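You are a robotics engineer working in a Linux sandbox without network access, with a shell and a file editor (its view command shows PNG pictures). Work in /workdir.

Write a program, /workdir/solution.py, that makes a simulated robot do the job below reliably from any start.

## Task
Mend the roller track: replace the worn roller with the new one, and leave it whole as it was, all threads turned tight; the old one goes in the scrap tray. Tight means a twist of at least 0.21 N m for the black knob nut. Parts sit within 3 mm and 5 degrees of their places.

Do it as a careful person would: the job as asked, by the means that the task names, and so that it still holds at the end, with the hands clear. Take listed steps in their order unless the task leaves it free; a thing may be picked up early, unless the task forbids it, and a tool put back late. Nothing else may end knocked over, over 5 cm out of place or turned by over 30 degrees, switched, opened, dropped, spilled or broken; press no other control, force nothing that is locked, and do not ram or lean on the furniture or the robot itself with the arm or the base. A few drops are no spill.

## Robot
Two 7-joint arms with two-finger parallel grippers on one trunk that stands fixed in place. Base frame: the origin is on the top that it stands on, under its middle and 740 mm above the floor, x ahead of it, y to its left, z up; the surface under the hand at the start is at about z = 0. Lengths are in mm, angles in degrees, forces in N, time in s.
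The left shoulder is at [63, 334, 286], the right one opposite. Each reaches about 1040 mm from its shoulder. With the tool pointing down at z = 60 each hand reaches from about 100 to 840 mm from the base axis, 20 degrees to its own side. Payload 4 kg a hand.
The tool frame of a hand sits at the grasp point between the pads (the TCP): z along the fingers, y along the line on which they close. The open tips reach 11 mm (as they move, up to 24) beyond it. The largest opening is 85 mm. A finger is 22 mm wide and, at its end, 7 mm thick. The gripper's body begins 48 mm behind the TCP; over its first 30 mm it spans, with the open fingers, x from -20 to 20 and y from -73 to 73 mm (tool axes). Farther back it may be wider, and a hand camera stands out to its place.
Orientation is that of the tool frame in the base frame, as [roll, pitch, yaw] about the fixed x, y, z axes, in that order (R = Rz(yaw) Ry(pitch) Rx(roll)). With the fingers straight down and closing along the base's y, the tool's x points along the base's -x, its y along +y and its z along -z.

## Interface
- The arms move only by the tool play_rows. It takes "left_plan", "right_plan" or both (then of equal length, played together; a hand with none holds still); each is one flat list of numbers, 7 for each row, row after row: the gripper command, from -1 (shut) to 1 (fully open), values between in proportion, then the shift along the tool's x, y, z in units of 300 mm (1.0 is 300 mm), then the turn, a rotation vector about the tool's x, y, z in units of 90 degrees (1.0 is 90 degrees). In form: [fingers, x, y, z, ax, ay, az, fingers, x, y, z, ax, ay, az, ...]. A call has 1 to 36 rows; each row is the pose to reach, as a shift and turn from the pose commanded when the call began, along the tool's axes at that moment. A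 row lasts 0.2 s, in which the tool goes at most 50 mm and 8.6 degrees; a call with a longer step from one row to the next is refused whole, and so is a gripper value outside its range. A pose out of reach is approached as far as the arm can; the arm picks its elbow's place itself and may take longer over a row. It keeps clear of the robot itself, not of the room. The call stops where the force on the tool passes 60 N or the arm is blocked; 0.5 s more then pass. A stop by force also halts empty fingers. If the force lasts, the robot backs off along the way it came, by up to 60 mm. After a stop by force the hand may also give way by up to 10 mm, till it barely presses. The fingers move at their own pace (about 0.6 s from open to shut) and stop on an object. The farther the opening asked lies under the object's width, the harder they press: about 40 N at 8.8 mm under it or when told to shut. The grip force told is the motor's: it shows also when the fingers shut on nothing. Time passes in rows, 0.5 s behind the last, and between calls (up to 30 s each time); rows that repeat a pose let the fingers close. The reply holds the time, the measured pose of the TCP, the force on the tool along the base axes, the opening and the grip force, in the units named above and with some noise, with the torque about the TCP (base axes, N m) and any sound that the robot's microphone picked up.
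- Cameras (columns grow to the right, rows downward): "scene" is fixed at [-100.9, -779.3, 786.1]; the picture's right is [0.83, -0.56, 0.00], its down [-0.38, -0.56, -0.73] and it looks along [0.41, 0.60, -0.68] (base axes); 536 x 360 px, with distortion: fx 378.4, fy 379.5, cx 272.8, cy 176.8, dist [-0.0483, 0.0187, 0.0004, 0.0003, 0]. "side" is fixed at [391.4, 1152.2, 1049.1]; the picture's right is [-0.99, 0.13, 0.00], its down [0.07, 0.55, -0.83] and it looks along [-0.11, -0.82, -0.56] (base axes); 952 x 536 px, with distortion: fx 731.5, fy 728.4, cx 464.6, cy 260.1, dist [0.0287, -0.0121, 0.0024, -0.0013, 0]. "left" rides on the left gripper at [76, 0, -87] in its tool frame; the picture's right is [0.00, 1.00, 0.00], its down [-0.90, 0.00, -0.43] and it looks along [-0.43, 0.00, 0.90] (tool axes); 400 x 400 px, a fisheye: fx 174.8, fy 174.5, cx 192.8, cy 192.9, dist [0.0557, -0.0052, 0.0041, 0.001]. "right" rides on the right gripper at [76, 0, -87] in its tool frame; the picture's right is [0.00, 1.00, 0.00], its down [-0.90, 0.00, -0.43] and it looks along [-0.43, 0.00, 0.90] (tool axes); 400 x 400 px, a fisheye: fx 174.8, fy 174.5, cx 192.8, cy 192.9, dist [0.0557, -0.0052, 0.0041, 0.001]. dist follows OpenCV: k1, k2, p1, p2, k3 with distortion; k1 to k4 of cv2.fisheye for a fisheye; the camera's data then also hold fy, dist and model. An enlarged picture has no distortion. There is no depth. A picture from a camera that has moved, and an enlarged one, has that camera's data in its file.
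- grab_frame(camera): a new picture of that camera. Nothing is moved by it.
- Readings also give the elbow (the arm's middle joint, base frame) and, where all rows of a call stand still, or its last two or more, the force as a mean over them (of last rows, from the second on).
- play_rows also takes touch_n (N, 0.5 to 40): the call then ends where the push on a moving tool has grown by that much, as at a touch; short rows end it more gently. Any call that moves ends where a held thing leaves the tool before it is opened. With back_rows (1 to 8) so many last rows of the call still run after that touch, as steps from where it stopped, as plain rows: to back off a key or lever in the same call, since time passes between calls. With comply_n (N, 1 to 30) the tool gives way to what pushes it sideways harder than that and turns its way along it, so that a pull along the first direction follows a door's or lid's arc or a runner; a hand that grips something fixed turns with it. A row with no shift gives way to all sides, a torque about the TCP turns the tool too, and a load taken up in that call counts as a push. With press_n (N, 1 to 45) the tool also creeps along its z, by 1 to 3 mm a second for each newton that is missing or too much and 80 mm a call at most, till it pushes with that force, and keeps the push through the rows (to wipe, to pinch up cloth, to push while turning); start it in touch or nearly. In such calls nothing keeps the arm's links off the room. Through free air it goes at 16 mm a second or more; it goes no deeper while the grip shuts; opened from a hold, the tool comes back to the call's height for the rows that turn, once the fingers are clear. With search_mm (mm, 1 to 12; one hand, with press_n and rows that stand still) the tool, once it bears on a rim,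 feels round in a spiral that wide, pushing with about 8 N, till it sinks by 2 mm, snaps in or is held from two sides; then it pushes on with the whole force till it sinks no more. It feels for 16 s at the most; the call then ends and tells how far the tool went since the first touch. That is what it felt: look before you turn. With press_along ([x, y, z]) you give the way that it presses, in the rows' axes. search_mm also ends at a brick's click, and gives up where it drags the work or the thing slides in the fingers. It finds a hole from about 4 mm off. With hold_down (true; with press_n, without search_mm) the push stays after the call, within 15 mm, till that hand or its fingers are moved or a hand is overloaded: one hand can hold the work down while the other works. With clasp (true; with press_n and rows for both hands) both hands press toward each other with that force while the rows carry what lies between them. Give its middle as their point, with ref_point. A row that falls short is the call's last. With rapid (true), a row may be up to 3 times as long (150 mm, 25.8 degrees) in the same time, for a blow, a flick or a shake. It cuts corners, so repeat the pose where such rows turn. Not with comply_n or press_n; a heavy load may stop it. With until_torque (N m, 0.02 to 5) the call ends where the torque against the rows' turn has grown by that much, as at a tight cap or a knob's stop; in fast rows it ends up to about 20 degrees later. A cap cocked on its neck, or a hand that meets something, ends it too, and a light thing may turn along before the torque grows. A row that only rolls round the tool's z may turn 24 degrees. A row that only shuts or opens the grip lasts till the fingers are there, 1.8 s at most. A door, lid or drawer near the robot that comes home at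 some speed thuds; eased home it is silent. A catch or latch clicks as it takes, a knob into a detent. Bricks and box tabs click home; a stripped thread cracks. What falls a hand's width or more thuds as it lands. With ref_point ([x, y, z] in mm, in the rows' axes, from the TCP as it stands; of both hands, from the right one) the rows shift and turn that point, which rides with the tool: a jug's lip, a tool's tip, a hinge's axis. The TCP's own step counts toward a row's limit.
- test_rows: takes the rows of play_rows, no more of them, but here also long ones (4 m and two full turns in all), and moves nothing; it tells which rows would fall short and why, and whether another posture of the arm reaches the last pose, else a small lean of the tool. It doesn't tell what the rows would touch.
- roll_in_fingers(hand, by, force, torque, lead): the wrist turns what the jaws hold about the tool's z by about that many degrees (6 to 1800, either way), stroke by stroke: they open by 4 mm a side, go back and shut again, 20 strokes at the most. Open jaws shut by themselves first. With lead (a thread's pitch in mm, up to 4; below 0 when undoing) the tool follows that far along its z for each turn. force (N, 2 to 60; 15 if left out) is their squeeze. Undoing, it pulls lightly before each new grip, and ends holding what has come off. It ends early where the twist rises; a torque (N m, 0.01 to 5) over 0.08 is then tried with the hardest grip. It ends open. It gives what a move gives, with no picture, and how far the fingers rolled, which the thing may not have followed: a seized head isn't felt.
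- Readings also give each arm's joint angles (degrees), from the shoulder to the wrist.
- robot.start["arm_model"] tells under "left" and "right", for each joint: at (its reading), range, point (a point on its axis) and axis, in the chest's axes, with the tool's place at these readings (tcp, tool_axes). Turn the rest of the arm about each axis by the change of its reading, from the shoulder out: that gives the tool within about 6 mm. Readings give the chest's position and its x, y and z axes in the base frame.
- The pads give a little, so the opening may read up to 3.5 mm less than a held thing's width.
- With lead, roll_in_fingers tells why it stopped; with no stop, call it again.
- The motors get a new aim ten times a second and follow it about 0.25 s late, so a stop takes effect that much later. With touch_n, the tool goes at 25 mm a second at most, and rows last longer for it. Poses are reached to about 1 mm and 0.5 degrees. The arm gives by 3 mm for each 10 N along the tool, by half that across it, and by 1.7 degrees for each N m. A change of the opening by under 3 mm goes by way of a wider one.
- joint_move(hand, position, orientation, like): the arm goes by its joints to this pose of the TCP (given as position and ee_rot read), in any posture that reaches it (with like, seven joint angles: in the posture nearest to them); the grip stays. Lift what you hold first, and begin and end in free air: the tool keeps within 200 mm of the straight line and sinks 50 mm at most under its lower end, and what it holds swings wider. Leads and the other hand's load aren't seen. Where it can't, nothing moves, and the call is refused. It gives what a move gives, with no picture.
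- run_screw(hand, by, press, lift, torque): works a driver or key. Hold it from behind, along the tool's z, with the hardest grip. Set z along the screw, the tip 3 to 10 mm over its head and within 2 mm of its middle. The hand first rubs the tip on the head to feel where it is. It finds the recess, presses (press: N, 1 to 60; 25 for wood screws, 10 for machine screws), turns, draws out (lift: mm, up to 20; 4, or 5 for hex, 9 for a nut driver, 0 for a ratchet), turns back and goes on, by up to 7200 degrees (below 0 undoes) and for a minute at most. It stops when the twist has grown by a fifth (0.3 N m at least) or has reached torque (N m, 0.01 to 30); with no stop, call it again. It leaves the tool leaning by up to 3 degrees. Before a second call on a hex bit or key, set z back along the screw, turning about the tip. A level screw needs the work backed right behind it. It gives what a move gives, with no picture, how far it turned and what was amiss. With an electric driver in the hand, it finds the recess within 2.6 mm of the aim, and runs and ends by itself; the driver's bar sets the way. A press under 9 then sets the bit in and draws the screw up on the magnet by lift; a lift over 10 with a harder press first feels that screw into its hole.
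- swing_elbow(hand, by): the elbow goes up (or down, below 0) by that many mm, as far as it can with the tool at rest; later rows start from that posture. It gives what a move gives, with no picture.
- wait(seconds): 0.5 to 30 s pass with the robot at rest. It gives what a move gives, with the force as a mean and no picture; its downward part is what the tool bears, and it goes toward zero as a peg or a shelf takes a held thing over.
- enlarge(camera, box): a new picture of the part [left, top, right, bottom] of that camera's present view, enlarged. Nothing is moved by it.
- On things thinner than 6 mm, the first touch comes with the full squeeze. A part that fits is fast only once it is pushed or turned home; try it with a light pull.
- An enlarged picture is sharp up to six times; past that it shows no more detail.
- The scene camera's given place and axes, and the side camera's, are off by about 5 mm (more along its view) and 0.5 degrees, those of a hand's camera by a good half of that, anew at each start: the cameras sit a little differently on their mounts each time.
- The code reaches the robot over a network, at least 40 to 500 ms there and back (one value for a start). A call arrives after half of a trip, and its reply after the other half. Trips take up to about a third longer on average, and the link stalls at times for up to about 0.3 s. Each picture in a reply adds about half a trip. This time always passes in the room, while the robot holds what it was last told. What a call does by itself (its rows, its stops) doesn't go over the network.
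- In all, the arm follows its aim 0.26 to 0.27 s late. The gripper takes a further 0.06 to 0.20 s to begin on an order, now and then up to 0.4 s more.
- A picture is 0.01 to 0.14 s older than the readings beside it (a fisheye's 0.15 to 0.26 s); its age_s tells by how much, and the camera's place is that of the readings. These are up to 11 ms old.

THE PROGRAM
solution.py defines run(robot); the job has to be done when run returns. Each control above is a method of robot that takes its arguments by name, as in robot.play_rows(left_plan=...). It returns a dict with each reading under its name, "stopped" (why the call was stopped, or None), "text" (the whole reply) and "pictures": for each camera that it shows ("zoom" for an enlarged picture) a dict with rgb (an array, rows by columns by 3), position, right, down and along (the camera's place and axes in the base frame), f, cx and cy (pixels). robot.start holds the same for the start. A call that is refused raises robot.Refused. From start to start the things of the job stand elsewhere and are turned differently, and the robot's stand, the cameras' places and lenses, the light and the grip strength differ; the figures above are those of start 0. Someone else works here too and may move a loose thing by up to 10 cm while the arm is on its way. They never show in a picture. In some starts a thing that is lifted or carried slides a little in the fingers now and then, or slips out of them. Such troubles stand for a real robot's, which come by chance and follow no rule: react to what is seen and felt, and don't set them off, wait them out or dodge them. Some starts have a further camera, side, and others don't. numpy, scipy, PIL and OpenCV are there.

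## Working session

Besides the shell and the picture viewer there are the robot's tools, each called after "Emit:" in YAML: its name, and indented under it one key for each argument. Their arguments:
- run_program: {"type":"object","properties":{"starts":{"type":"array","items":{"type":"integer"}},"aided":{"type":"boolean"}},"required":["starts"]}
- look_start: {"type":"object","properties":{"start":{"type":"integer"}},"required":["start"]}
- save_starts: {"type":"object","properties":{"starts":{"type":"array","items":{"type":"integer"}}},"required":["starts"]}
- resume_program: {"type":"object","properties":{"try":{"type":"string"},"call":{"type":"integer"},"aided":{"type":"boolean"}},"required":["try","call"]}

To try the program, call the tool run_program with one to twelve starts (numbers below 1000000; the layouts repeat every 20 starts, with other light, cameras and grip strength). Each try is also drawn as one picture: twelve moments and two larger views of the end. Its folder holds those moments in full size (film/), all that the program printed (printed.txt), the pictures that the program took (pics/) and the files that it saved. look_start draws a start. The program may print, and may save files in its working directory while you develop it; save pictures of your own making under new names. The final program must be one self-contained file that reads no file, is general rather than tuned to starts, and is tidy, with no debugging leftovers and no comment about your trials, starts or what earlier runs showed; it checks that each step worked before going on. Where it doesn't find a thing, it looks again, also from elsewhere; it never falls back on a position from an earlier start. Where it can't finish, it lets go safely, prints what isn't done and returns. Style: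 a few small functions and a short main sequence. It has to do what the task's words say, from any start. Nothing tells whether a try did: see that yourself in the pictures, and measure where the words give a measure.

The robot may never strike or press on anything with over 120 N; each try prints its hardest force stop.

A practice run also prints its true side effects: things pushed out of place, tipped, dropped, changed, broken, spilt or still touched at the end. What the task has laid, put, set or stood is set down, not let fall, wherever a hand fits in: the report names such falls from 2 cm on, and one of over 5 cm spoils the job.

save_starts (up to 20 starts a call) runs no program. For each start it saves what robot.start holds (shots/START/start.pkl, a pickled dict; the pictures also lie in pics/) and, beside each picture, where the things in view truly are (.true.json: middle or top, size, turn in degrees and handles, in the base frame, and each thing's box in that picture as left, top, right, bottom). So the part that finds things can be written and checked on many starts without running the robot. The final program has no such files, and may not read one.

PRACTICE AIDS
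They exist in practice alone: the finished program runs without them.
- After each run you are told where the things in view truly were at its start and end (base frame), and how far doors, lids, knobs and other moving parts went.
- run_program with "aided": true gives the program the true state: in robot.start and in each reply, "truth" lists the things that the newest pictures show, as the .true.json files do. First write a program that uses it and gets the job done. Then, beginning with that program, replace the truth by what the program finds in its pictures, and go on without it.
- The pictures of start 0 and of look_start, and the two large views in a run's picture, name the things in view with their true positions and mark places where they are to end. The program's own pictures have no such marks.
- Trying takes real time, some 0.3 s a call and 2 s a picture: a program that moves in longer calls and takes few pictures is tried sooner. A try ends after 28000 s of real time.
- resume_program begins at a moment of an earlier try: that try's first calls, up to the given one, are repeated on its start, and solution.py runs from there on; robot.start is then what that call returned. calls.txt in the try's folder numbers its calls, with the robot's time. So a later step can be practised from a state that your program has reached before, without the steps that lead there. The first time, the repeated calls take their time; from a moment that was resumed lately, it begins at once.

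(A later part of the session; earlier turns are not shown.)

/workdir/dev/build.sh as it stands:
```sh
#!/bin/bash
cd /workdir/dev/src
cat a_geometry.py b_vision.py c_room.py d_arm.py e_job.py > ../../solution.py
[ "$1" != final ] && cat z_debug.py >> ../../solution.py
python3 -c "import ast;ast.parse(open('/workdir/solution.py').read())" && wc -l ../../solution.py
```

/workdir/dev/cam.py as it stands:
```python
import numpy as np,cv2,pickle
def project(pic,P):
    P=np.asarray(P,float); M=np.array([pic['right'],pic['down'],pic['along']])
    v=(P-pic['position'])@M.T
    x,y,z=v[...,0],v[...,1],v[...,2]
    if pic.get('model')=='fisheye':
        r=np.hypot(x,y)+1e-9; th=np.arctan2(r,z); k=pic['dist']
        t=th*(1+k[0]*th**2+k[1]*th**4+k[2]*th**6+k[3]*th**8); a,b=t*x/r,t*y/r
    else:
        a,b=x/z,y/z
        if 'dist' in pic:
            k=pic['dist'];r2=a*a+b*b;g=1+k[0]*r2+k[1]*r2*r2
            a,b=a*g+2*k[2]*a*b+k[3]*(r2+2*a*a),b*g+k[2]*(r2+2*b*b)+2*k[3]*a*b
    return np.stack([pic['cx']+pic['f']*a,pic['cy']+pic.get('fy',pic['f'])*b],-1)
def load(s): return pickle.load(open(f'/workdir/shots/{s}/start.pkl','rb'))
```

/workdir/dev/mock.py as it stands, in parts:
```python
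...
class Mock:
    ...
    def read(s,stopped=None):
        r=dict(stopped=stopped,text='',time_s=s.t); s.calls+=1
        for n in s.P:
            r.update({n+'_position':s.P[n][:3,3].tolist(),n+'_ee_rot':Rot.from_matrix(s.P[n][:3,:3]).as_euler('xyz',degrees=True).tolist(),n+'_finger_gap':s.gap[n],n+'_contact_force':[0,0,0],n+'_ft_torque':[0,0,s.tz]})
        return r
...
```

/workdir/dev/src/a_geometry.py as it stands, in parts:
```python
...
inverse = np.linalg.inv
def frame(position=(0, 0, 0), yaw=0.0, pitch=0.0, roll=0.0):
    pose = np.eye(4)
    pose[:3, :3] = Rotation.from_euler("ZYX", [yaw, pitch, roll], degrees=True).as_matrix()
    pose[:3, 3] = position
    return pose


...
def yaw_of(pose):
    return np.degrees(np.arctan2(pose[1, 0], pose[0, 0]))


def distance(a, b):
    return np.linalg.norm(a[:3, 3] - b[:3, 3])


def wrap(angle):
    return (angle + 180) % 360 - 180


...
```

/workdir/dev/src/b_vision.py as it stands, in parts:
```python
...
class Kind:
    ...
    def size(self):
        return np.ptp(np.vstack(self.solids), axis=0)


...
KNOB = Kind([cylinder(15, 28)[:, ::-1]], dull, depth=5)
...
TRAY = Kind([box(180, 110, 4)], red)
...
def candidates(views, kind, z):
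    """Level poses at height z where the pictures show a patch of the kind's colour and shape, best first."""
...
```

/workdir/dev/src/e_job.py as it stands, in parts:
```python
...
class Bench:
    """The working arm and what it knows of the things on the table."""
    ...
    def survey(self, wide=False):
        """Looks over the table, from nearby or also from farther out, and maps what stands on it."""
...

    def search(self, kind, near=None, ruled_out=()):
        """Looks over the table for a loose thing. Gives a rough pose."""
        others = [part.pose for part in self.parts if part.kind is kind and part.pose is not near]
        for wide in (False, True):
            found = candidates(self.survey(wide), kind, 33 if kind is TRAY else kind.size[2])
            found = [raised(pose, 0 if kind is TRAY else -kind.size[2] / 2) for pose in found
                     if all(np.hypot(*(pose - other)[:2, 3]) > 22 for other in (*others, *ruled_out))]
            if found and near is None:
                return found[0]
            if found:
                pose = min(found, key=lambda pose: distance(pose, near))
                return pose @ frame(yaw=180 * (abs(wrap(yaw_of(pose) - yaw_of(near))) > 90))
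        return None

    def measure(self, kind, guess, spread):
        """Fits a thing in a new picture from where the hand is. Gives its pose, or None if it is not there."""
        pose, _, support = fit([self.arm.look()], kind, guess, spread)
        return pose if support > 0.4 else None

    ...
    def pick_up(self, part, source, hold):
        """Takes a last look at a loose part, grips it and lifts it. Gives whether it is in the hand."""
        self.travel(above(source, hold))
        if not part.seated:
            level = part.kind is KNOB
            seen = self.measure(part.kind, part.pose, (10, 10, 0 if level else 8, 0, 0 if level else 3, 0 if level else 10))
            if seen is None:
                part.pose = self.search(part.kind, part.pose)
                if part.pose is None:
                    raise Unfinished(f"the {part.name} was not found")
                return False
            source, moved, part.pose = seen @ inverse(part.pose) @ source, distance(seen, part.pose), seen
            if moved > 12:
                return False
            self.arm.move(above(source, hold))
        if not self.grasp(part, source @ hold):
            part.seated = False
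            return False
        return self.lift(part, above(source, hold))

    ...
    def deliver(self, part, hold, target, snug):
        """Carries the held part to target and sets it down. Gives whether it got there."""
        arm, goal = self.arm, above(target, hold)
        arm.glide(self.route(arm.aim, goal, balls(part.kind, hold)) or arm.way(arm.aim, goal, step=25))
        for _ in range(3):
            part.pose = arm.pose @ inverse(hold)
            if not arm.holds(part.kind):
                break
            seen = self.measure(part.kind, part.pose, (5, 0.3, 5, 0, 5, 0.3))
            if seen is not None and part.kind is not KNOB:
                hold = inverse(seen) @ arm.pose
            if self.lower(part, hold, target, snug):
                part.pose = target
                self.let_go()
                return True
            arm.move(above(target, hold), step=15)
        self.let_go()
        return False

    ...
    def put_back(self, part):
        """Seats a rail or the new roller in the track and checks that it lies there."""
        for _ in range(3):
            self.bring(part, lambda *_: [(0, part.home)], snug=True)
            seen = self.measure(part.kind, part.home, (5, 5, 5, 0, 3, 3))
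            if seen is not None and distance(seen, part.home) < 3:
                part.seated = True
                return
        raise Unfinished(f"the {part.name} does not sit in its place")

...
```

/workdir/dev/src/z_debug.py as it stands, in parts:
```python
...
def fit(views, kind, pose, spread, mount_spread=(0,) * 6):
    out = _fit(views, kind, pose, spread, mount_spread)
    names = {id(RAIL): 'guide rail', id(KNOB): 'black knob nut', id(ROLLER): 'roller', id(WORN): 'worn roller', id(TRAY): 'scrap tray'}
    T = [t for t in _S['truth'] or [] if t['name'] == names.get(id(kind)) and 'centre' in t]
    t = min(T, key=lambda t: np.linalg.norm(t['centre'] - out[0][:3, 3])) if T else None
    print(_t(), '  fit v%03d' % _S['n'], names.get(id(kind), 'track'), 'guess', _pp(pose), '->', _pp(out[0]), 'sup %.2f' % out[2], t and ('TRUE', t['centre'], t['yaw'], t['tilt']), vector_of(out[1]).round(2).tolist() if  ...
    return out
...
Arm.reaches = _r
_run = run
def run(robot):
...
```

```bash
cd /workdir && python3 - <<'EOF'
p='dev/src/e_job.py'; s=open(p).read()
old=s[s.index("    def search(self"):s.index("    def measure(")]
new='''    def search(self, kind, near=None):
        """Looks over the table for a loose thing, the likeliest or the nearest to where it was. Gives its pose."""
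        others = [part.pose for part in self.parts if part.kind is kind and part.pose is not near]
        z, spread = (33, (8, 8, 0, 0, 0, 8)) if kind is TRAY else (kind.size[2] * 0.7, (8, 8, 12, 0, 2, 8))
        for wide in (False, True):
            views = self.survey(wide)
            found = [pose for pose in candidates(views, kind, z)[:20]
                     if all(np.hypot(*(pose - other)[:2, 3]) > 22 for other in others)]
            for guess in found if near is None else sorted(found, key=lambda pose: distance(pose, near)):
                if near is not None and abs(wrap(yaw_of(guess) - yaw_of(near))) > 90:
                    guess = guess @ frame(yaw=180)
                pose, _, support = fit(views, kind, guess, spread)
                if support > 0.35:
                    return pose
        return None

'''
s=s.replace(old,new)
s=s.replace('''            level = part.kind is KNOB
            seen = self.measure(part.kind, part.pose, (10, 10, 0 if level else 8, 0, 0 if level else 3, 0 if level else 10))
''','''            seen = self.measure(part.kind, part.pose, (10, 10, 0, 0, 0, 0 if part.kind is KNOB else 10))
''')
s=s.replace('''        for _ in range(3):
            part.pose = arm.pose @ inverse(hold)''','''        for attempt in range(3):
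            part.pose = arm.pose @ inverse(hold)''')
s=s.replace("if seen is not None and part.kind is not KNOB:","if seen is not None and part.kind is not KNOB and attempt:")
s=s.replace("seen = self.measure(part.kind, part.home, (5, 5, 5, 0, 3, 3))","seen = self.measure(part.kind, part.home, (5, 5, 0, 0, 0, 3))")
open(p,'w').write(s)
p='dev/src/z_debug.py'; s=open(p).read()
s=s.replace('''_run = run''','''_lift = Bench.lift
def _l(self, part, goal):
    if part.kind is not KNOB: self.measure(part.kind, self.arm.pose @ inverse(self.arm.aim) @ (part.pose), (5, 0.3, 5, 0, 5, 0.3))
    return _lift(self, part, goal)
Bench.lift = _l
_run = run''')
open(p,'w').write(s)
EOF
dev/build.sh; for k in 0 3 9 18; do python3 dev/mock.py $k | sed 's/  */ /g' | grep  "=====\|choose\|strokes\|END\|FAIL\|Error\|Unfin\|^time" | cut -c1-170; done
```

```text
878 ../../solution.py
===== 0
 67.2 strokes near knob (10, 70)
 67.2 choose near knob pick [ 224.3 -210. 89.6 -0. 10. -0. ] place [ 138.3 -116. 27.6 -0. 10. -0. ] target [ 136. -116. 7.5 -90. 0. 0. ]
 248.0 choose near rail pick [ 222. -160. 73.5 90. 0. -0. ] place [136. 186. 27.5 90. 0. -0. ] target [136. 136. 8. -90. 0. 0.]
 288.3 strokes far knob (0, 140)
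 288.3 choose far knob pick [ 358. -210.1 88. 90. 0. -0. ] place [352. 4. 26. 90. 0. -0.] target [352. 4. 7.5 -90. 0. 0. ]
 373.1 choose far rail pick [ 358. -210.1 73.5 -90. 0. 0. ] place [ 148. -668. 27.5 -90. 0. -0. ] target [ 148. -668. 8. -90. 0. 0.]
 402.2 choose worn roller pick [ 292.7 -285.1 53.3 -0. 12. -0. ] place [ 303.1 -509.5 35.3 -0.1 12. -0. ] target [ 300.3 -509.5 18. -0.1 0. 0. ]
 429.2 choose new roller pick [259.5 105.5 45. 1. 12.1 0. ] place [ 292.7 -285.1 53.3 -0. 12. -0. ] target [ 289.9 -285.1 36. -0. 0. 0. ]
 459.7 choose new roller pick [ 292.7 -285.1 53.3 -0. 12. -0. ] place [ 292.7 -285.1 53.3 -0. 12. -0. ] target [ 289.9 -285.1 36. -0. 0. 0. ]
 483.3 choose new roller pick [ 292.7 -285.1 53.3 -0. 12. -0. ] place [ 292.7 -285.1 53.3 -0. 12. -0. ] target [ 289.9 -285.1 36. -0. 0. 0. ]
 raise Unfinished(f"the {part.name} does not sit in its place")
sol.Unfinished: the new roller does not sit in its place
 FAILED
time 507.3999999999863 calls 140
===== 3
 67.2 strokes near knob (0, 140)
 67.2 choose near knob pick [171.9 -60. 88. 90. 0. -0. ] place [256. 160. 26. 90. 0. -0.] target [256. 160. 7.5 -90. 0. 0. ]
 154.0 choose near rail pick [171.9 -60. 73.5 90. 0. -0. ] place [ 232. -620. 27.5 90. 0. -0. ] target [ 232. -620. 8. -90. 0. 0.]
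 196.7 strokes far knob (0, 140)
 196.7 choose far knob pick [307.9 -60.1 88. 45. 0. -0. ] place [304. 196. 26. 45. 0. -0.] target [304. 196. 7.5 -90. 0. 0. ]
 284.9 choose far rail pick [307.9 -60.1 73.5 90. 0. -0. ] place [232. 340. 27.5 90. 0. -0. ] target [232. 340. 8. -90. 0. 0.]
 313.6 choose worn roller pick [ 242.6 -135.1 53.3 -0. 12. -0. ] place [ 253. -359.3 35.3 -0.1 12. -0. ] target [ 250.2 -359.3 18. -0.1 0. 0. ]
 341.0 choose new roller pick [129.6 191.4 43.4 29.1 0.4 -0. ] place [ 239.8 -135.1 51.5 -0. 0. -0. ] target [ 239.8 -135.1 36. -0. 0. 0. ]
 370.7 choose far rail pick [232. 340. 27.5 90. 0. -0. ] place [307.9 -60.1 73.5 90. 0. -0. ] target [307.9 -60.1 54. -90. 0. 0. ]
 400.9 choose far rail pick [307.9 -60.1 73.5 90. 0. -0. ] place [307.9 -60.1 73.5 90. 0. -0. ] target [307.9 -60.1 54. -90. 0. 0. ]
 421.9 choose far knob pick [304. 196. 26. 45. 0. -0.] place [307.9 -60.1 94. 45. 0. -0. ] target [307.9 -60.1 75.5 -90. 0. 0. ]
 447.6 strokes far knob (0, 140)
 538.4 choose near rail pick [ 232. -620. 27.5 90. 0. -0. ] place [171.9 -60. 73.5 90. 0. -0. ] target [171.9 -60. 54. -90. 0. 0. ]
 573.5 choose near rail pick [171.9 -60. 73.5 90. 0. -0. ] place [171.9 -60. 73.5 90. 0. -0. ] target [171.9 -60. 54. -90. 0. 0. ]
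 594.5 choose near knob pick [256. 160. 26. 90. 0. -0.] place [171.9 -60. 94. 90. 0. -0. ] target [171.9 -60. 75.5 -90. 0. 0. ]
 619.8 strokes near knob (0, 140)
 END
time 713.2000000000119 calls 242
===== 9
 67.8 strokes near knob (25, 60)
 67.8 choose near knob pick [ 172.1 -415.7 90.5 -90. 25. -0. ] place [ 76. -577.7 28.4 -90. 25. -0. ] target [ 76. -572. 7.5 -90. 0. 0. ]
 241.0 choose near rail pick [ 172.1 -415.7 76. -90. 25. -0. ] place [ 16. -733.7 29.9 -90. 25. -0. ] target [ 16. -728. 8. -90. 0. 0.]
 282.5 strokes far knob (0, 140)
 282.5 choose far knob pick [ 308.1 -410. 88. 45. 0. -0. ] place [ 292. -176. 26. 45. 0. -0.] target [ 292. -176. 7.5 -90. 0. 0. ]
 369.7 choose far rail pick [ 308.1 -410. 73.5 90. 0. -0. ] place [280. 28. 27.5 90. 0. -0. ] target [280. 28. 8. -90. 0. 0.]
 400.4 choose worn roller pick [ 240.1 -485. 51.5 0. 0. -0. ] place [ 250. -709.3 33.5 -0. 0. -0. ] target [ 250. -709.3 18. -0. 0. 0. ]
 428.6 choose new roller pick [ 149.8 -111.3 45.4 -7.4 13.2 0. ] place [ 242.9 -485. 53.3 0. 12. -0. ] target [ 240.1 -485. 36. 0. 0. 0. ]
 460.3 choose new roller pick [ 240.1 -485. 51.5 0. 0. -0. ] place [ 240.1 -485. 51.5 0. 0. -0. ] target [ 240.1 -485. 36. 0. 0. 0. ]
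 484.1 choose far rail pick [280. 28. 27.5 90. 0. -0. ] place [ 308.1 -410. 73.5 90. 0. -0. ] target [ 308.1 -410. 54. -90. 0. 0. ]
 517.3 choose far rail pick [ 308.1 -410. 73.5 -90. 0. -0. ] place [ 308.1 -410. 73.5 -90. 0. -0. ] target [ 308.1 -410. 54. -90. 0. 0. ]
 542.7 choose far knob pick [ 292. -176. 26. 0. 0. -0.] place [ 308.1 -410. 94. 0. 0. -0. ] target [ 308.1 -410. 75.5 -90. 0. 0. ]
 568.8 strokes far knob (0, 140)
 659.2 choose near rail pick [ 16. -733.7 29.9 -90. 25. -0. ] place [ 172.1 -415.7 76. -90. 25. -0. ] target [ 172.1 -410. 54. -90. 0. 0. ]
 688.5 choose near rail pick [ 172.1 -415.7 76. -90. 25. -0. ] place [ 172.1 -415.7 76. -90. 25. -0. ] target [ 172.1 -410. 54. -90. 0. 0. ]
 690.6 choose near rail pick [ 172.1 -431.1 76. -90. 25. -0. ] place [ 172.1 -415.7 76. -90. 25. -0. ] target [ 172.1 -410. 54. -90. 0. 0. ]
 700.8 choose near rail pick [ 172.1 -433.7 76. -90. 25. -0. ] place [ 172.1 -415.7 76. -90. 25. -0. ] target [ 172.1 -410. 54. -90. 0. 0. ]
 710.5 choose near rail pick [ 172.1 -431.9 76. -90. 25. -0. ] place [ 172.1 -415.7 76. -90. 25. -0. ] target [ 172.1 -410. 54. -90. 0. 0. ]
 720.2 choose near rail pick [ 172.1 -434.3 76. -90. 25. -0. ] place [ 172.1 -415.7 76. -90. 25. -0. ] target [ 172.1 -410. 54. -90. 0. 0. ]
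 729.9 choose near rail pick [ 172.1 -432.5 76. -90. 25. -0. ] place [ 172.1 -415.7 76. -90. 25. -0. ] target [ 172.1 -410. 54. -90. 0. 0. ]
 739.6 choose near rail pick [ 172.1 -430.8 76. -90. 25. -0. ] place [ 172.1 -415.7 76. -90. 25. -0. ] target [ 172.1 -410. 54. -90. 0. 0. ]
 749.3 choose near rail pick [ 172.1 -433.4 76. -90. 25. -0. ] place [ 172.1 -415.7 76. -90. 25. -0. ] target [ 172.1 -410. 54. -90. 0. 0. ]
 raise Unfinished(f"the {part.name} could not be moved")
sol.Unfinished: the near rail could not be moved
 FAILED
time 759.000000000013 calls 242
===== 18
 66.4 strokes near knob (0, 140)
 66.4 choose near knob pick [221.7 -10.1 88. 90. 0. -0. ] place [124. 136. 26. 90. 0. -0.] target [124. 136. 7.5 -90. 0. 0. ]
 152.6 choose near rail pick [221.7 -10.1 73.5 90. 0. -0. ] place [ 304. -368. 27.5 90. 0. -0. ] target [ 304. -368. 8. -90. 0. 0.]
 191.9 strokes far knob (0, 140)
 191.9 choose far knob pick [357.7 -10.1 88. 45. 0. -0. ] place [364. 220. 26. 45. 0. -0.] target [364. 220. 7.5 -90. 0. 0. ]
 279.9 choose far rail pick [357.7 -10.1 73.5 -90. 0. 0. ] place [ 364. -596. 27.5 -90. 0. -0. ] target [ 364. -596. 8. -90. 0. 0.]
 310.6 choose worn roller pick [289.7 -85.1 51.5 -0. 0. -0. ] place [144.8 -82.9 33.5 91.2 0. -0. ] target [144.8 -82.9 18. 91.2 0. 0. ]
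 339.8 choose new roller pick [250.6 299.8 43.4 31.8 -0.2 -0. ] place [289.7 -85.1 51.5 -0. 0. -0. ] target [289.7 -85.1 36. -0. 0. 0. ]
 368.7 choose far rail pick [ 364. -596. 27.5 90. 0. -0. ] place [357.7 -10.1 73.5 90. 0. -0. ] target [357.7 -10.1 54. -90. 0. 0. ]
 402.9 choose far rail pick [357.7 -10.1 73.5 90. 0. -0. ] place [357.7 -10.1 73.5 90. 0. -0. ] target [357.7 -10.1 54. -90. 0. 0. ]
 423.9 choose far rail pick [357.7 -10.1 73.5 90. 0. -0. ] place [357.7 -10.1 73.5 90. 0. -0. ] target [357.7 -10.1 54. -90. 0. 0. ]
 434.1 choose far rail pick [357.8 -13.5 73.5 90. 0. -0. ] place [357.7 -10.1 73.5 90. 0. -0. ] target [357.7 -10.1 54. -90. 0. 0. ]
 443.8 choose far rail pick [357.8 -14.1 73.5 90. 0. -0. ] place [357.7 -10.1 73.5 90. 0. -0. ] target [357.7 -10.1 54. -90. 0. 0. ]
 453.5 choose far rail pick [357.8 -13.8 73.5 90. 0. -0. ] place [357.7 -10.1 73.5 90. 0. -0. ] target [357.7 -10.1 54. -90. 0. 0. ]
 463.2 choose far rail pick [357.8 -13.4 73.5 90. 0. -0. ] place [357.7 -10.1 73.5 90. 0. -0. ] target [357.7 -10.1 54. -90. 0. 0. ]
 472.9 choose far rail pick [357.8 -14. 73.5 90. 0. -0. ] place [357.7 -10.1 73.5 90. 0. -0. ] target [357.7 -10.1 54. -90. 0. 0. ]
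 482.6 choose far rail pick [357.8 -13.6 73.5 90. 0. -0. ] place [357.7 -10.1 73.5 90. 0. -0. ] target [357.7 -10.1 54. -90. 0. 0. ]
 492.3 choose far rail pick [357.8 -13.6 73.5 90. 0. -0. ] place [357.7 -10.1 73.5 90. 0. -0. ] target [357.7 -10.1 54. -90. 0. 0. ]
 raise Unfinished(f"the {part.name} could not be moved")
sol.Unfinished: the far rail could not be moved
 FAILED
time 501.9999999999884 calls 165
```

Emit:
run_program:
  starts: [0,1,2,3,4,7,9,12,13,14,18,19]
  aided: true

```text
start 0: the program ran to its end; ended at 1024 s after 408 calls; force stops 0; side effects: rt rail0 is still touched; picture: runs/015_start0/film.png
truly, at the start (base frame, mm): roller middle [290.0, -85.0, 36.0], turned -90.0 degrees; roller middle [290.0, -135.0, 36.0], turned -90.0 degrees; roller middle [290.0, -185.0, 36.0], turned -90.0 degrees; roller middle [290.0, -235.0, 36.0], turned -90.0 degrees; roller middle [256.0, 106.0, 28.0], turned -89.0 degrees; roller middle [290.0, -335.0, 36.0], turned -90.0 degrees; guide rail middle [222.0, -210.0, 54.0], turned -90.0 degrees; guide rail middle [358.0, -210.0, 54.0], turned -90.0 degrees; black knob nut middle [222.0, -210.0, 70.0], turned -90.0 degrees; black knob nut middle [358.0, -210.0, 70.0], turned -90.0 degrees; worn roller middle [290.0, -285.0, 36.0], turned -90.0 degrees; scrap tray top [300.0, -510.0, 4.0], turned -90.0 degrees; scrap tray middle [300.0, -510.0, 18.0], turned -90.0 degrees; leaflet middle [537.0, -214.0, 133.0], turned -99.0 degrees; roller rest middle [256.0, 107.0, 17.0], turned -89.0 degrees
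truly, at the end (base frame, mm): roller middle [290.0, -85.0, 36.0], turned -90.0 degrees; roller middle [290.0, -135.0, 36.0], turned -90.0 degrees; roller middle [290.0, -185.0, 36.0], turned -90.0 degrees; roller middle [290.0, -235.0, 36.0], turned -90.0 degrees; roller middle [290.0, -285.0, 36.0], turned -90.0 degrees; roller middle [290.0, -335.0, 36.0], turned -90.0 degrees; guide rail middle [224.0, -200.0, 99.0], turned -90.0 degrees; guide rail middle [358.0, -210.0, 54.0], turned -90.0 degrees; black knob nut middle [136.0, -116.0, 8.0], turned -156.0 degrees; black knob nut middle [358.0, -210.0, 69.0], turned 150.0 degrees; worn roller middle [301.0, -509.0, 18.0], turned -90.0 degrees; scrap tray top [300.0, -510.0, 4.0], turned -90.0 degrees; scrap tray middle [300.0, -510.0, 18.0], turned -90.0 degrees; leaflet middle [537.0, -214.0, 133.0], turned -99.0 degrees; roller rest middle [285.0, 100.0, 17.0], turned -86.0 degrees
                                                                                                                                                                                                                                                                                                                                                                                                                                                                                                                                                                                                                                                                                                                                                                                                                                                                                                                                                                                                                                                                                                                                                                                                                                                                                                                                                                                                                                                                                                  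                                                                                                                                                                                                                                                                                                                                                                                                                                                                                                                                                                                                                                                                                                                                                                                                                                                                                                                                                                                                                                                                                           FAILED

start 1: the program ran to its end; ended at 1299 s after 562 calls; force stops 0; side effects: none; picture: runs/015_start1/film.png
truly, at the start (base frame, mm): roller middle [290.0, -135.0, 36.0], turned -90.0 degrees; roller middle [290.0, -185.0, 36.0], turned -90.0 degrees; roller middle [290.0, -235.0, 36.0], turned -90.0 degrees; roller middle [290.0, -285.0, 36.0], turned -90.0 degrees; roller middle [364.0, 23.0, 28.0], turned -58.0 degrees; roller middle [290.0, -385.0, 36.0], turned -90.0 degrees; guide rail middle [222.0, -260.0, 54.0], turned -90.0 degrees; guide rail middle [358.0, -260.0, 54.0], turned -90.0 degrees; black knob nut middle [222.0, -260.0, 70.0], turned -90.0 degrees; black knob nut middle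 [358.0, -260.0, 70.0], turned -90.0 degrees; worn roller middle [290.0, -335.0, 36.0], turned -90.0 degrees; scrap tray top [300.0, -560.0, 4.0], turned -90.0 degrees; leaflet middle [548.0, -326.0, 133.0], turned -83.0 degrees; scrap tray middle [300.0, -560.0, 18.0], turned -90.0 degrees; roller rest middle [363.0, 24.0, 17.0], turned -58.0 degrees
truly, at the end (base frame, mm): roller middle [290.0, -135.0, 36.0], turned -90.0 degrees; roller middle [290.0, -185.0, 36.0], turned -90.0 degrees; roller middle [290.0, -235.0, 36.0], turned -90.0 degrees; roller middle [290.0, -285.0, 36.0], turned -90.0 degrees; roller middle [290.0, -335.0, 36.0], turned -90.0 degrees; roller middle [290.0, -385.0, 36.0], turned -90.0 degrees; guide rail middle [223.0, -259.0, 54.0], turned -90.0 degrees; guide rail middle [358.0, -259.0, 54.0], turned -90.0 degrees; black knob nut middle [222.0, -260.0, 69.0], turned -175.0 degrees; black knob nut middle [358.0, -260.0, 69.0], turned 91.0 degrees; worn roller middle [303.0, -558.0, 18.0], turned -90.0 degrees; scrap tray top [300.0, -560.0, 4.0], turned -90.0 degrees; leaflet middle [548.0, -326.0, 133.0], turned -83.0 degrees; roller rest middle [363.0, 23.0, 17.0], turned -58.0 degrees; scrap tray middle [300.0, -560.0, 18.0], turned -90.0 degrees
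                                                                                                                                                                                                                                                                                                                                                                                                                                                                                                                                                                                                                                                                                                                                                                                                                                                                                                                                                                                                                                                                                                                                                                                                                                                                                                                                                                                                                                                                                                                                                                                                                                                                                                                                                                                                                                                                                                                                                                                                                                                                                                                                                                                                                                                                                                                                                                                                                                                                                                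                                                                                                END

start 2: the program ran to its end; ended at 203 s after 73 calls; force stops 0; side effects: none; picture: runs/015_start2/film.png
truly, at the start (base frame, mm): roller middle [290.0, 115.0, 36.0], turned -90.0 degrees; roller middle [290.0, 65.0, 36.0], turned -90.0 degrees; roller middle [290.0, 15.0, 36.0], turned -90.0 degrees; roller middle [290.0, -35.0, 36.0], turned -90.0 degrees; roller middle [359.0, 240.0, 28.0], turned -124.0 degrees; roller middle [290.0, -135.0, 36.0], turned -90.0 degrees; guide rail middle [222.0, -10.0, 54.0], turned -90.0 degrees; guide rail middle [358.0, -10.0, 54.0], turned -90.0 degrees; black knob nut middle [222.0, -10.0, 70.0], turned -90.0 degrees; black knob nut middle [358.0, -10.0, 70.0], turned -90.0 degrees; worn roller middle [290.0, -85.0, 36.0], turned -90.0 degrees; scrap tray top [300.0, -310.0, 4.0], turned -90.0 degrees; leaflet middle [560.0, -121.0, 133.0], turned -98.0 degrees; scrap tray middle [300.0, -310.0, 18.0], turned -90.0 degrees; roller rest middle [360.0, 240.0, 17.0], turned -124.0 degrees
truly, at the end (base frame, mm): roller middle [290.0, 115.0, 36.0], turned -90.0 degrees; roller middle [290.0, 65.0, 36.0], turned -90.0 degrees; roller middle [290.0, 15.0, 36.0], turned -90.0 degrees; roller middle [290.0, -35.0, 36.0], turned -90.0 degrees; roller middle [359.0, 240.0, 28.0], turned -124.0 degrees; roller middle [290.0, -135.0, 36.0], turned -90.0 degrees; guide rail middle [209.0, 341.0, 8.0], turned -90.0 degrees; guide rail middle [358.0, -10.0, 54.0], turned -90.0 degrees; black knob nut middle [124.0, 136.0, 8.0], turned -125.0 degrees; black knob nut middle [358.0, -10.0, 70.0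], turned -90.0 degrees; worn roller middle [290.0, -85.0, 36.0], turned -90.0 degrees; scrap tray top [300.0, -310.0, 4.0], turned -90.0 degrees; roller rest middle [360.0, 240.0, 17.0], turned -124.0 degrees; signal lamp middle [370.0, 520.0, 45.0], turned -90.0 degrees; thumb nut middle [225.0, 595.0, 8.0], turned -90.0 degrees; contact head middle [370.0, 570.0, 29.0], turned -90.0 degrees
                                                                                                                                                                                                                                                                                                                                                                                                                                                                                                                                                                                                                                                                                                                                                                                                                                                                                                                                                                                                                                                                                                                                                                                                                                                                                                                                                                                                                                                                                                                                                                                                                                                                                                                                                                                                                                                                                                                                                                                                                                                                                   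                                                                                                                                                                                                                                                                                                                                                                                                                                                                                                          FAILED

start 3: the program ran to its end; ended at 328 s after 100 calls; force stops 0; side effects: none; picture: runs/015_start3/film.png
truly, at the start (base frame, mm): roller middle [240.0, 65.0, 36.0], turned -90.0 degrees; roller middle [240.0, 15.0, 36.0], turned -90.0 degrees; roller middle [240.0, -35.0, 36.0], turned -90.0 degrees; roller middle [240.0, -85.0, 36.0], turned -90.0 degrees; roller middle [129.0, 192.0, 28.0], turned -61.0 degrees; roller middle [240.0, -185.0, 36.0], turned -90.0 degrees; guide rail middle [172.0, -60.0, 54.0], turned -90.0 degrees; guide rail middle [308.0, -60.0, 54.0], turned -90.0 degrees; black knob nut middle [172.0, -60.0, 70.0], turned -90.0 degrees; black knob nut middle [308.0, -60.0, 70.0], turned -90.0 degrees; worn roller middle [240.0, -135.0, 36.0], turned -90.0 degrees; scrap tray top [250.0, -360.0, 4.0], turned -90.0 degrees; leaflet middle [482.0, -10.0, 133.0], turned -87.0 degrees; scrap tray middle [250.0, -360.0, 18.0], turned -90.0 degrees
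truly, at the end (base frame, mm): roller middle [240.0, 65.0, 36.0], turned -90.0 degrees; roller middle [240.0, 15.0, 36.0], turned -90.0 degrees; roller middle [240.0, -35.0, 36.0], turned -90.0 degrees; roller middle [240.0, -85.0, 36.0], turned -90.0 degrees; roller middle [129.0, 192.0, 28.0], turned -61.0 degrees; roller middle [240.0, -185.0, 36.0], turned -90.0 degrees; guide rail middle [232.0, 294.0, 8.0], turned -90.0 degrees; guide rail middle [308.0, -60.0, 54.0], turned -90.0 degrees; black knob nut middle [268.0, 172.0, 8.0], turned -152.0 degrees; black knob nut middle [317.0, 245.0, 8.0], turned -155.0 degrees; worn roller middle [240.0, -135.0, 36.0], turned -90.0 degrees; scrap tray top [250.0, -360.0, 4.0], turned -90.0 degrees; scrap tray middle [250.0, -360.0, 18.0], turned -90.0 degrees; leaflet middle [482.0, -10.0, 133.0], turned -87.0 degrees; contact head middle [320.0, 570.0, 29.0], turned -90.0 degrees; thumb nut middle [175.0, 545.0, 8.0], turned -90.0 degrees
                                                                                                                                                                                                                                                                                                                                                                                                                                                                                                                                                                                                                                                                                                                                                                                                                                                                                                                                                                                                                                                                                                                                                                                                                                                                                                                                                                                                                                                 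                                                                                                                                                                                                                                                                                                                                                                                                                                                                                                                                                                                                                                                                                                                                                                                                                                                                                                                                                                                                                                                                                                                                            FAILED

start 4: the program ran to its end; ended at 1139 s after 648 calls; force stops 0; side effects: none; picture: runs/015_start4/film.png
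truly, at the start (base frame, mm): roller middle [240.0, -135.0, 36.0], turned -90.0 degrees; roller middle [240.0, -185.0, 36.0], turned -90.0 degrees; roller middle [240.0, -235.0, 36.0], turned -90.0 degrees; roller middle [240.0, -285.0, 36.0], turned -90.0 degrees; roller middle [303.0, 35.0, 28.0], turned -79.0 degrees; roller middle [240.0, -385.0, 36.0], turned -90.0 degrees; guide rail middle [172.0, -260.0, 54.0], turned -90.0 degrees; guide rail middle [308.0, -260.0, 54.0], turned -90.0 degrees; black knob nut middle [172.0, -260.0, 70.0], turned -90.0 degrees; black knob nut middle [308.0, -260.0, 70.0], turned -90.0 degrees; worn roller middle [240.0, -335.0, 36.0], turned -90.0 degrees; scrap tray top [250.0, -560.0, 4.0], turned -90.0 degrees; leaflet middle [474.0, -287.0, 133.0], turned -92.0 degrees; scrap tray middle [250.0, -560.0, 18.0], turned -90.0 degrees; roller rest middle [303.0, 36.0, 17.0], turned -79.0 degrees; signal lamp middle [320.0, 270.0, 45.0], turned -90.0 degrees
truly, at the end (base frame, mm): roller middle [240.0, -135.0, 36.0], turned -90.0 degrees; roller middle [240.0, -185.0, 36.0], turned -90.0 degrees; roller middle [240.0, -235.0, 36.0], turned -90.0 degrees; roller middle [240.0, -285.0, 36.0], turned -90.0 degrees; roller middle [240.0, -336.0, 36.0], turned -90.0 degrees; roller middle [240.0, -385.0, 36.0], turned -90.0 degrees; guide rail middle [171.0, -260.0, 54.0], turned -90.0 degrees; guide rail middle [308.0, -260.0, 54.0], turned -90.0 degrees; black knob nut middle [173.0, -32.0, 8.0], turned -22.0 degrees; black knob nut middle [308.0, -260.0, 69.0], turned -140.0 degrees; worn roller middle [251.0, -558.0, 18.0], turned -90.0 degrees; scrap tray top [250.0, -560.0, 4.0], turned -90.0 degrees; leaflet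 middle [474.0, -287.0, 133.0], turned -92.0 degrees; scrap tray middle [250.0, -560.0, 18.0], turned -90.0 degrees; roller rest middle [302.0, 36.0, 17.0], turned -79.0 degrees
                                                                                                                                                                                                                                                                                                                                                                                                                                                                                                                                                                                                                                                                                                                                                                                                                                                                                                                                                                                                                                                                                                                                                                                                                                                                                                                                                                                                                                                                                                                                                                                                                                                                                                                                                                                                                                                                                                                                                                                                                                                                                                                                                                                                                                                                                                              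                                                                                                                                                                                                                                                                               FAILED

start 7: the program ran to its end; ended at 715 s after 244 calls; force stops 0; side effects: rt nut1 is still touched; picture: runs/015_start7/film.png
truly, at the start (base frame, mm): roller middle [240.0, -85.0, 36.0], turned -90.0 degrees; roller middle [240.0, -135.0, 36.0], turned -90.0 degrees; roller middle [240.0, -185.0, 36.0], turned -90.0 degrees; roller middle [240.0, -235.0, 36.0], turned -90.0 degrees; roller middle [159.0, 27.0, 28.0], turned -77.0 degrees; roller middle [240.0, -335.0, 36.0], turned -90.0 degrees; guide rail middle [172.0, -210.0, 54.0], turned -90.0 degrees; guide rail middle [308.0, -210.0, 54.0], turned -90.0 degrees; black knob nut middle [172.0, -210.0, 70.0], turned -90.0 degrees; black knob nut middle [308.0, -210.0, 70.0], turned -90.0 degrees; worn roller middle [240.0, -285.0, 36.0], turned -90.0 degrees; scrap tray top [250.0, -510.0, 4.0], turned -90.0 degrees; leaflet middle [476.0, -104.0, 133.0], turned -80.0 degrees; scrap tray middle [250.0, -510.0, 18.0], turned -90.0 degrees
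truly, at the end (base frame, mm): roller middle [240.0, -85.0, 36.0], turned -90.0 degrees; roller middle [240.0, -135.0, 36.0], turned -90.0 degrees; roller middle [240.0, -185.0, 36.0], turned -90.0 degrees; roller middle [240.0, -235.0, 36.0], turned -90.0 degrees; roller middle [238.0, -285.0, 36.0], turned -91.0 degrees; roller middle [240.0, -335.0, 36.0], turned -90.0 degrees; guide rail middle [292.0, 124.0, 8.0], turned -90.0 degrees; guide rail middle [308.0, -209.0, 54.0], turned -90.0 degrees; black knob nut middle [268.0, 89.0, 8.0], turned -38.0 degrees; black knob nut middle [308.0, -210.0, 69.0], turned -136.0 degrees; worn roller middle [252.0, -512.0, 18.0], turned -91.0 degrees; scrap tray top [250.0, -510.0, 4.0], turned -90.0 degrees; leaflet middle [476.0, -104.0, 133.0], turned -80.0 degrees; roller rest middle [159.0, 27.0, 17.0], turned -77.0 degrees; scrap tray middle [250.0, -510.0, 18.0], turned -90.0 degrees
                                                                                                                                                                                                                                                                                                                                                                                                                                                                                                                                                                                                                                                                                                                                                                                                                                                                                                                                                                                                                                                                                                                                                                                                                                                                                                                                                                                                                                                                                                       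                                                                                                                                                                                                                                                                                                                                                                                                                                                                                                                                                                                                                                                                                                                                                                                                                                                                                                                                                                                                                                                                                      FAILED

start 9: the program ran to its end; ended at 1181 s after 495 calls; force stops 0; side effects: none; picture: runs/015_start9/film.png
truly, at the start (base frame, mm): roller middle [240.0, -285.0, 36.0], turned -90.0 degrees; roller middle [240.0, -335.0, 36.0], turned -90.0 degrees; roller middle [240.0, -385.0, 36.0], turned -90.0 degrees; roller middle [240.0, -435.0, 36.0], turned -90.0 degrees; roller middle [146.0, -110.0, 28.0], turned -98.0 degrees; roller middle [240.0, -535.0, 36.0], turned -90.0 degrees; guide rail middle [172.0, -410.0, 54.0], turned -90.0 degrees; guide rail middle [308.0, -410.0, 54.0], turned -90.0 degrees; black knob nut middle [172.0, -410.0, 70.0], turned -90.0 degrees; black knob nut middle [308.0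, -410.0, 70.0], turned -90.0 degrees; worn roller middle [240.0, -485.0, 36.0], turned -90.0 degrees; scrap tray top [250.0, -710.0, 4.0], turned -90.0 degrees; leaflet middle [468.0, -377.0, 133.0], turned -95.0 degrees; signal lamp middle [320.0, 120.0, 45.0], turned -90.0 degrees; contact head middle [320.0, 170.0, 29.0], turned -90.0 degrees
truly, at the end (base frame, mm): roller middle [240.0, -285.0, 36.0], turned -90.0 degrees; roller middle [240.0, -335.0, 36.0], turned -90.0 degrees; roller middle [240.0, -385.0, 36.0], turned -90.0 degrees; roller middle [240.0, -435.0, 36.0], turned -90.0 degrees; roller middle [241.0, -485.0, 36.0], turned -90.0 degrees; roller middle [240.0, -535.0, 36.0], turned -90.0 degrees; guide rail middle [172.0, -410.0, 54.0], turned -90.0 degrees; guide rail middle [308.0, -409.0, 54.0], turned -90.0 degrees; black knob nut middle [172.0, -410.0, 69.0], turned 96.0 degrees; black knob nut middle [308.0, -410.0, 69.0], turned -175.0 degrees; worn roller middle [250.0, -710.0, 18.0], turned -91.0 degrees; scrap tray top [250.0, -710.0, 4.0], turned -90.0 degrees; leaflet middle [468.0, -377.0, 133.0], turned -95.0 degrees; yellow cell nest middle [225.0, 742.0, 6.0], turned -90.0 degrees; scrap tray middle [250.0, -710.0, 18.0], turned -90.0 degrees; blue cell nest middle [225.0, 827.0, 6.0], turned -90.0 degrees
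                                                                                                                                                                                                                                                                                                                                                                                                                                                                                                                                                                                                                                                                                                                                                                                                                                                                                                                                                                                                                                                                                                                                                                                                                                                                                                                                                                                                                                                                                                                                                                                                                                                                                                                                                                                                                                                                                                                                                                                                                                                                                                                                                                                                                                                                                                                                                                                                                                                                                                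                                                                                                END

start 12: the program ran to its end; ended at 852 s after 362 calls; force stops 0; side effects: rt nut1 is still touched; picture: runs/015_start12/film.png
truly, at the start (base frame, mm): roller middle [290.0, -135.0, 36.0], turned -90.0 degrees; roller middle [290.0, -185.0, 36.0], turned -90.0 degrees; roller middle [290.0, -235.0, 36.0], turned -90.0 degrees; roller middle [290.0, -285.0, 36.0], turned -90.0 degrees; roller middle [423.0, -45.0, 28.0], turned -94.0 degrees; roller middle [290.0, -385.0, 36.0], turned -90.0 degrees; guide rail middle [222.0, -260.0, 54.0], turned -90.0 degrees; guide rail middle [358.0, -260.0, 54.0], turned -90.0 degrees; black knob nut middle [222.0, -260.0, 70.0], turned -90.0 degrees; black knob nut middle [358.0, -260.0, 70.0], turned -90.0 degrees; worn roller middle [290.0, -335.0, 36.0], turned -90.0 degrees; scrap tray top [300.0, -560.0, 4.0], turned -90.0 degrees; leaflet middle [550.0, -377.0, 133.0], turned -92.0 degrees; scrap tray middle [300.0, -560.0, 18.0], turned -90.0 degrees; roller rest middle [423.0, -44.0, 17.0], turned -94.0 degrees
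truly, at the end (base frame, mm): roller middle [290.0, -135.0, 36.0], turned -90.0 degrees; roller middle [290.0, -185.0, 36.0], turned -90.0 degrees; roller middle [290.0, -235.0, 36.0], turned -90.0 degrees; roller middle [290.0, -285.0, 36.0], turned -90.0 degrees; roller middle [291.0, -335.0, 36.0], turned -90.0 degrees; roller middle [290.0, -385.0, 36.0], turned -90.0 degrees; guide rail middle [148.0, 40.0, 8.0], turned -90.0 degrees; guide rail middle [358.0, -260.0, 54.0], turned -90.0 degrees; black knob nut middle [220.0, -32.0, 8.0], turned -127.0 degrees; black knob nut middle [358.0, -260.0, 69.0], turned 137.0 degrees; worn roller middle [301.0, -561.0, 18.0], turned -90.0 degrees; scrap tray top [300.0, -560.0, 4.0], turned -90.0 degrees; leaflet middle [550.0, -377.0, 133.0], turned -92.0 degrees; roller rest middle [423.0, -45.0, 17.0], turned -94.0 degrees; scrap tray middle [300.0, -560.0, 18.0], turned -90.0 degrees
                                                                                                                                                                                                                                                                                                                                                                                                                                                                                                                                                                                                                                                                                                                                                                                                                                                                                                                                                                                                                                                                                                                                                                                                                                                                                                                                                                                                                                                                                                     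                                                                                                                                                                                                                                                                                                                                                                                                                                                                                                                                                                                                                                                                                                                                                                                                                                                                                                                                                                                                                                                                                        FAILED

start 13: the program ran to its end; ended at 519 s after 150 calls; force stops 0; side effects: none; picture: runs/015_start13/film.png
truly, at the start (base frame, mm): roller middle [240.0, -285.0, 36.0], turned -90.0 degrees; roller middle [240.0, -335.0, 36.0], turned -90.0 degrees; roller middle [240.0, -385.0, 36.0], turned -90.0 degrees; roller middle [240.0, -435.0, 36.0], turned -90.0 degrees; roller middle [112.0, -135.0, 28.0], turned -59.0 degrees; roller middle [240.0, -535.0, 36.0], turned -90.0 degrees; guide rail middle [172.0, -410.0, 54.0], turned -90.0 degrees; guide rail middle [308.0, -410.0, 54.0], turned -90.0 degrees; black knob nut middle [172.0, -410.0, 70.0], turned -90.0 degrees; black knob nut middle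 [308.0, -410.0, 70.0], turned -90.0 degrees; worn roller middle [240.0, -485.0, 36.0], turned -90.0 degrees; scrap tray top [250.0, -710.0, 4.0], turned -90.0 degrees; leaflet middle [492.0, -503.0, 133.0], turned -81.0 degrees; signal lamp middle [320.0, 120.0, 45.0], turned -90.0 degrees; scrap tray middle [250.0, -710.0, 18.0], turned -90.0 degrees; contact head middle [320.0, 170.0, 29.0], turned -90.0 degrees
truly, at the end (base frame, mm): roller middle [240.0, -285.0, 36.0], turned -90.0 degrees; roller middle [240.0, -335.0, 36.0], turned -90.0 degrees; roller middle [240.0, -385.0, 36.0], turned -90.0 degrees; roller middle [240.0, -435.0, 36.0], turned -90.0 degrees; roller middle [241.0, -485.0, 36.0], turned -90.0 degrees; roller middle [240.0, -535.0, 36.0], turned -90.0 degrees; guide rail middle [76.0, -763.0, 8.0], turned -90.0 degrees; guide rail middle [256.0, -44.0, 8.0], turned -90.0 degrees; black knob nut middle [65.0, -560.0, 8.0], turned 158.0 degrees; black knob nut middle [316.0, -164.0, 8.0], turned -147.0 degrees; worn roller middle [252.0, -711.0, 18.0], turned -90.0 degrees; scrap tray top [250.0, -710.0, 4.0], turned -90.0 degrees; leaflet middle [492.0, -503.0, 133.0], turned -81.0 degrees; scrap tray middle [250.0, -710.0, 18.0], turned -90.0 degrees; roller rest middle [112.0, -135.0, 17.0], turned -59.0 degrees; yellow cell nest middle [225.0, 742.0, 6.0], turned -90.0 degrees
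                                                                                                                                                                                                                                                                                                                                                                                                                                                                                                                                                                                                                                                                                                                                                                                                                                                                                                                                                                                                                                                                                                                                                                                                                                                                                                                                                                                                                                                                                                                                                                                                                                                                                                                                                                                                                                                                                                                                                                                                                                                                                                                                                                                                                                                                                                                                                                                                                                                                                                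                                                                                             FAILED

start 14: the program ran to its end; ended at 405 s after 137 calls; force stops 0; side effects: rt rail1 is still touched; picture: runs/015_start14/film.png
truly, at the start (base frame, mm): roller middle [240.0, -185.0, 36.0], turned -90.0 degrees; roller middle [240.0, -235.0, 36.0], turned -90.0 degrees; roller middle [240.0, -285.0, 36.0], turned -90.0 degrees; roller middle [240.0, -335.0, 36.0], turned -90.0 degrees; roller middle [338.0, -43.0, 28.0], turned -97.0 degrees; roller middle [240.0, -435.0, 36.0], turned -90.0 degrees; guide rail middle [172.0, -310.0, 54.0], turned -90.0 degrees; guide rail middle [308.0, -310.0, 54.0], turned -90.0 degrees; black knob nut middle [172.0, -310.0, 70.0], turned -90.0 degrees; black knob nut middle [308.0, -310.0, 70.0], turned -90.0 degrees; worn roller middle [240.0, -385.0, 36.0], turned -90.0 degrees; scrap tray top [250.0, -610.0, 4.0], turned -90.0 degrees; roller rest middle [338.0, -43.0, 17.0], turned -97.0 degrees; leaflet middle [498.0, -330.0, 133.0], turned -91.0 degrees; scrap tray middle [250.0, -610.0, 18.0], turned -90.0 degrees; signal lamp middle [320.0, 220.0, 45.0], turned -90.0 degrees
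truly, at the end (base frame, mm): roller middle [240.0, -185.0, 36.0], turned -90.0 degrees; roller middle [240.0, -235.0, 36.0], turned -90.0 degrees; roller middle [240.0, -285.0, 36.0], turned -90.0 degrees; roller middle [240.0, -335.0, 36.0], turned -90.0 degrees; roller middle [338.0, -43.0, 28.0], turned -97.0 degrees; roller middle [240.0, -435.0, 36.0], turned -90.0 degrees; guide rail middle [172.0, 41.0, 8.0], turned -90.0 degrees; guide rail middle [204.0, -475.0, 100.0], turned -90.0 degrees; black knob nut middle [135.0, -69.0, 8.0], turned -112.0 degrees; black knob nut middle [100.0, -572.0, 8.0], turned -156.0 degrees; worn roller middle [240.0, -385.0, 36.0], turned -90.0 degrees; scrap tray top [250.0, -610.0, 4.0], turned -90.0 degrees; scrap tray middle [250.0, -610.0, 18.0], turned -90.0 degrees; leaflet middle [498.0, -330.0, 133.0], turned -91.0 degrees; yellow cell nest middle [225.0, 842.0, 6.0], turned -90.0 degrees
                                                                                                                                                                                                                                                                                                                                                                                                                                                                                                                                                                                                                                                                                                                                                                                                                                                                                                                                                                                                                                                                                                                                                                                                                                                                                                                                                                                                                                                                                                 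                                                                                                                                                                                                                                                                                                                                                                                                                                                                                                                                                                                                                                                                                                                                                                                                                                                                                                                                                                                                                                                                                            FAILED

start 18: the program ran to its end; ended at 1123 s after 637 calls; force stops 0; side effects: none; picture: runs/015_start18/film.png
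truly, at the start (base frame, mm): roller middle [290.0, 115.0, 36.0], turned -90.0 degrees; roller middle [290.0, 65.0, 36.0], turned -90.0 degrees; roller middle [290.0, 15.0, 36.0], turned -90.0 degrees; roller middle [290.0, -35.0, 36.0], turned -90.0 degrees; roller middle [251.0, 301.0, 28.0], turned -58.0 degrees; roller middle [290.0, -135.0, 36.0], turned -90.0 degrees; guide rail middle [222.0, -10.0, 54.0], turned -90.0 degrees; guide rail middle [358.0, -10.0, 54.0], turned -90.0 degrees; black knob nut middle [222.0, -10.0, 70.0], turned -90.0 degrees; black knob nut middle [358.0, -10.0, 70.0], turned -90.0 degrees; worn roller middle [290.0, -85.0, 36.0], turned -90.0 degrees; scrap tray top [146.0, -83.0, 4.0], turned -179.0 degrees; leaflet middle [575.0, 25.0, 133.0], turned -80.0 degrees; roller rest middle [250.0, 301.0, 17.0], turned -58.0 degrees; signal lamp middle [370.0, 520.0, 45.0], turned -90.0 degrees; scrap tray middle [146.0, -83.0, 18.0], turned -179.0 degrees
truly, at the end (base frame, mm): roller middle [290.0, 115.0, 36.0], turned -90.0 degrees; roller middle [290.0, 65.0, 36.0], turned -90.0 degrees; roller middle [290.0, 15.0, 36.0], turned -90.0 degrees; roller middle [290.0, -35.0, 36.0], turned -90.0 degrees; roller middle [291.0, -85.0, 36.0], turned -90.0 degrees; roller middle [290.0, -135.0, 36.0], turned -90.0 degrees; guide rail middle [222.0, -11.0, 54.0], turned -90.0 degrees; guide rail middle [358.0, -9.0, 54.0], turned -90.0 degrees; black knob nut middle [222.0, -10.0, 69.0], turned 135.0 degrees; black knob nut middle [358.0, -10.0, 69.0], turned 127.0 degrees; worn roller middle [151.0, -80.0, 18.0], turned 1.0 degrees; scrap tray top [146.0, -83.0, 4.0], turned -178.0 degrees; scrap tray middle [146.0, -83.0,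 18.0], turned -178.0 degrees; leaflet middle [575.0, 25.0, 133.0], turned -80.0 degrees; thumb nut middle [225.0, 595.0, 8.0], turned -90.0 degrees; spacer sleeve middle [290.0, 600.0, 15.0], turned -90.0 degrees
                                                                                                                                                                                                                                                                                                                                                                                                                                                                                                                                                                                                                                                                                                                                                                                                                                                                                                                                                                                                                                                                                                                                                                                                                                                                                                                                                                                                                                                                                                                                                                                                                                                                                                                                                                                                                                                                                                                                                                                                                                                                                                                                                                                                                                                                          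                                                                                                                                                                                                                                                                                                                      END

start 19: the program ran to its end; ended at 3 s after 2 calls; force stops 0; side effects: none; picture: runs/015_start19/film.png
truly, at the start (base frame, mm): roller middle [290.0, -285.0, 36.0], turned -90.0 degrees; roller middle [290.0, -335.0, 36.0], turned -90.0 degrees; roller middle [290.0, -385.0, 36.0], turned -90.0 degrees; roller middle [290.0, -435.0, 36.0], turned -90.0 degrees; roller middle [402.0, -180.0, 28.0], turned -89.0 degrees; roller middle [290.0, -535.0, 36.0], turned -90.0 degrees; guide rail middle [222.0, -410.0, 54.0], turned -90.0 degrees; guide rail middle [358.0, -410.0, 54.0], turned -90.0 degrees; black knob nut middle [222.0, -410.0, 70.0], turned -90.0 degrees; black knob nut middle [358.0, -410.0, 70.0], turned -90.0 degrees; worn roller middle [290.0, -485.0, 36.0], turned -90.0 degrees; scrap tray top [300.0, -710.0, 4.0], turned -90.0 degrees; leaflet middle [534.0, -493.0, 133.0], turned -92.0 degrees; signal lamp middle [370.0, 120.0, 45.0], turned -90.0 degrees; roller rest middle [402.0, -179.0, 17.0], turned -89.0 degrees; contact head middle [370.0, 170.0, 29.0], turned -90.0 degrees
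truly, at the end (base frame, mm): roller middle [290.0, -285.0, 36.0], turned -90.0 degrees; roller middle [290.0, -335.0, 36.0], turned -90.0 degrees; roller middle [290.0, -385.0, 36.0], turned -90.0 degrees; roller middle [290.0, -435.0, 36.0], turned -90.0 degrees; roller middle [402.0, -180.0, 28.0], turned -89.0 degrees; roller middle [290.0, -535.0, 36.0], turned -90.0 degrees; guide rail middle [222.0, -410.0, 54.0], turned -90.0 degrees; guide rail middle [358.0, -410.0, 54.0], turned -90.0 degrees; black knob nut middle [222.0, -410.0, 70.0], turned -90.0 degrees; black knob nut middle [358.0, -410.0, 70.0], turned -90.0 degrees; worn roller middle [290.0, -485.0, 36.0], turned -90.0 degrees; scrap tray top [300.0, -710.0, 4.0], turned -90.0 degrees; leaflet middle [534.0, -493.0, 133.0], turned -92.0 degrees; signal lamp middle [370.0, 120.0, 45.0], turned -90.0 degrees; roller rest middle [402.0, -179.0, 17.0], turned -89.0 degrees; contact head middle [370.0, 170.0, 29.0], turned -90.0 degrees
                                                                                                                                                                                                                                                                                                                                                                                                                                                                                                                                                                                                                                                                                                                                                                                                                                                                                                                                                                                                                                                                                                                                                                                                                                                                                                                                                                                                                                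                                                                                                                                                                                                                                                                                                                                                                                                                                                                                                                                                                                                                                                                                                                                                                                                                                                                                                                                                                                                                                                                                                                                                             FAILED
```

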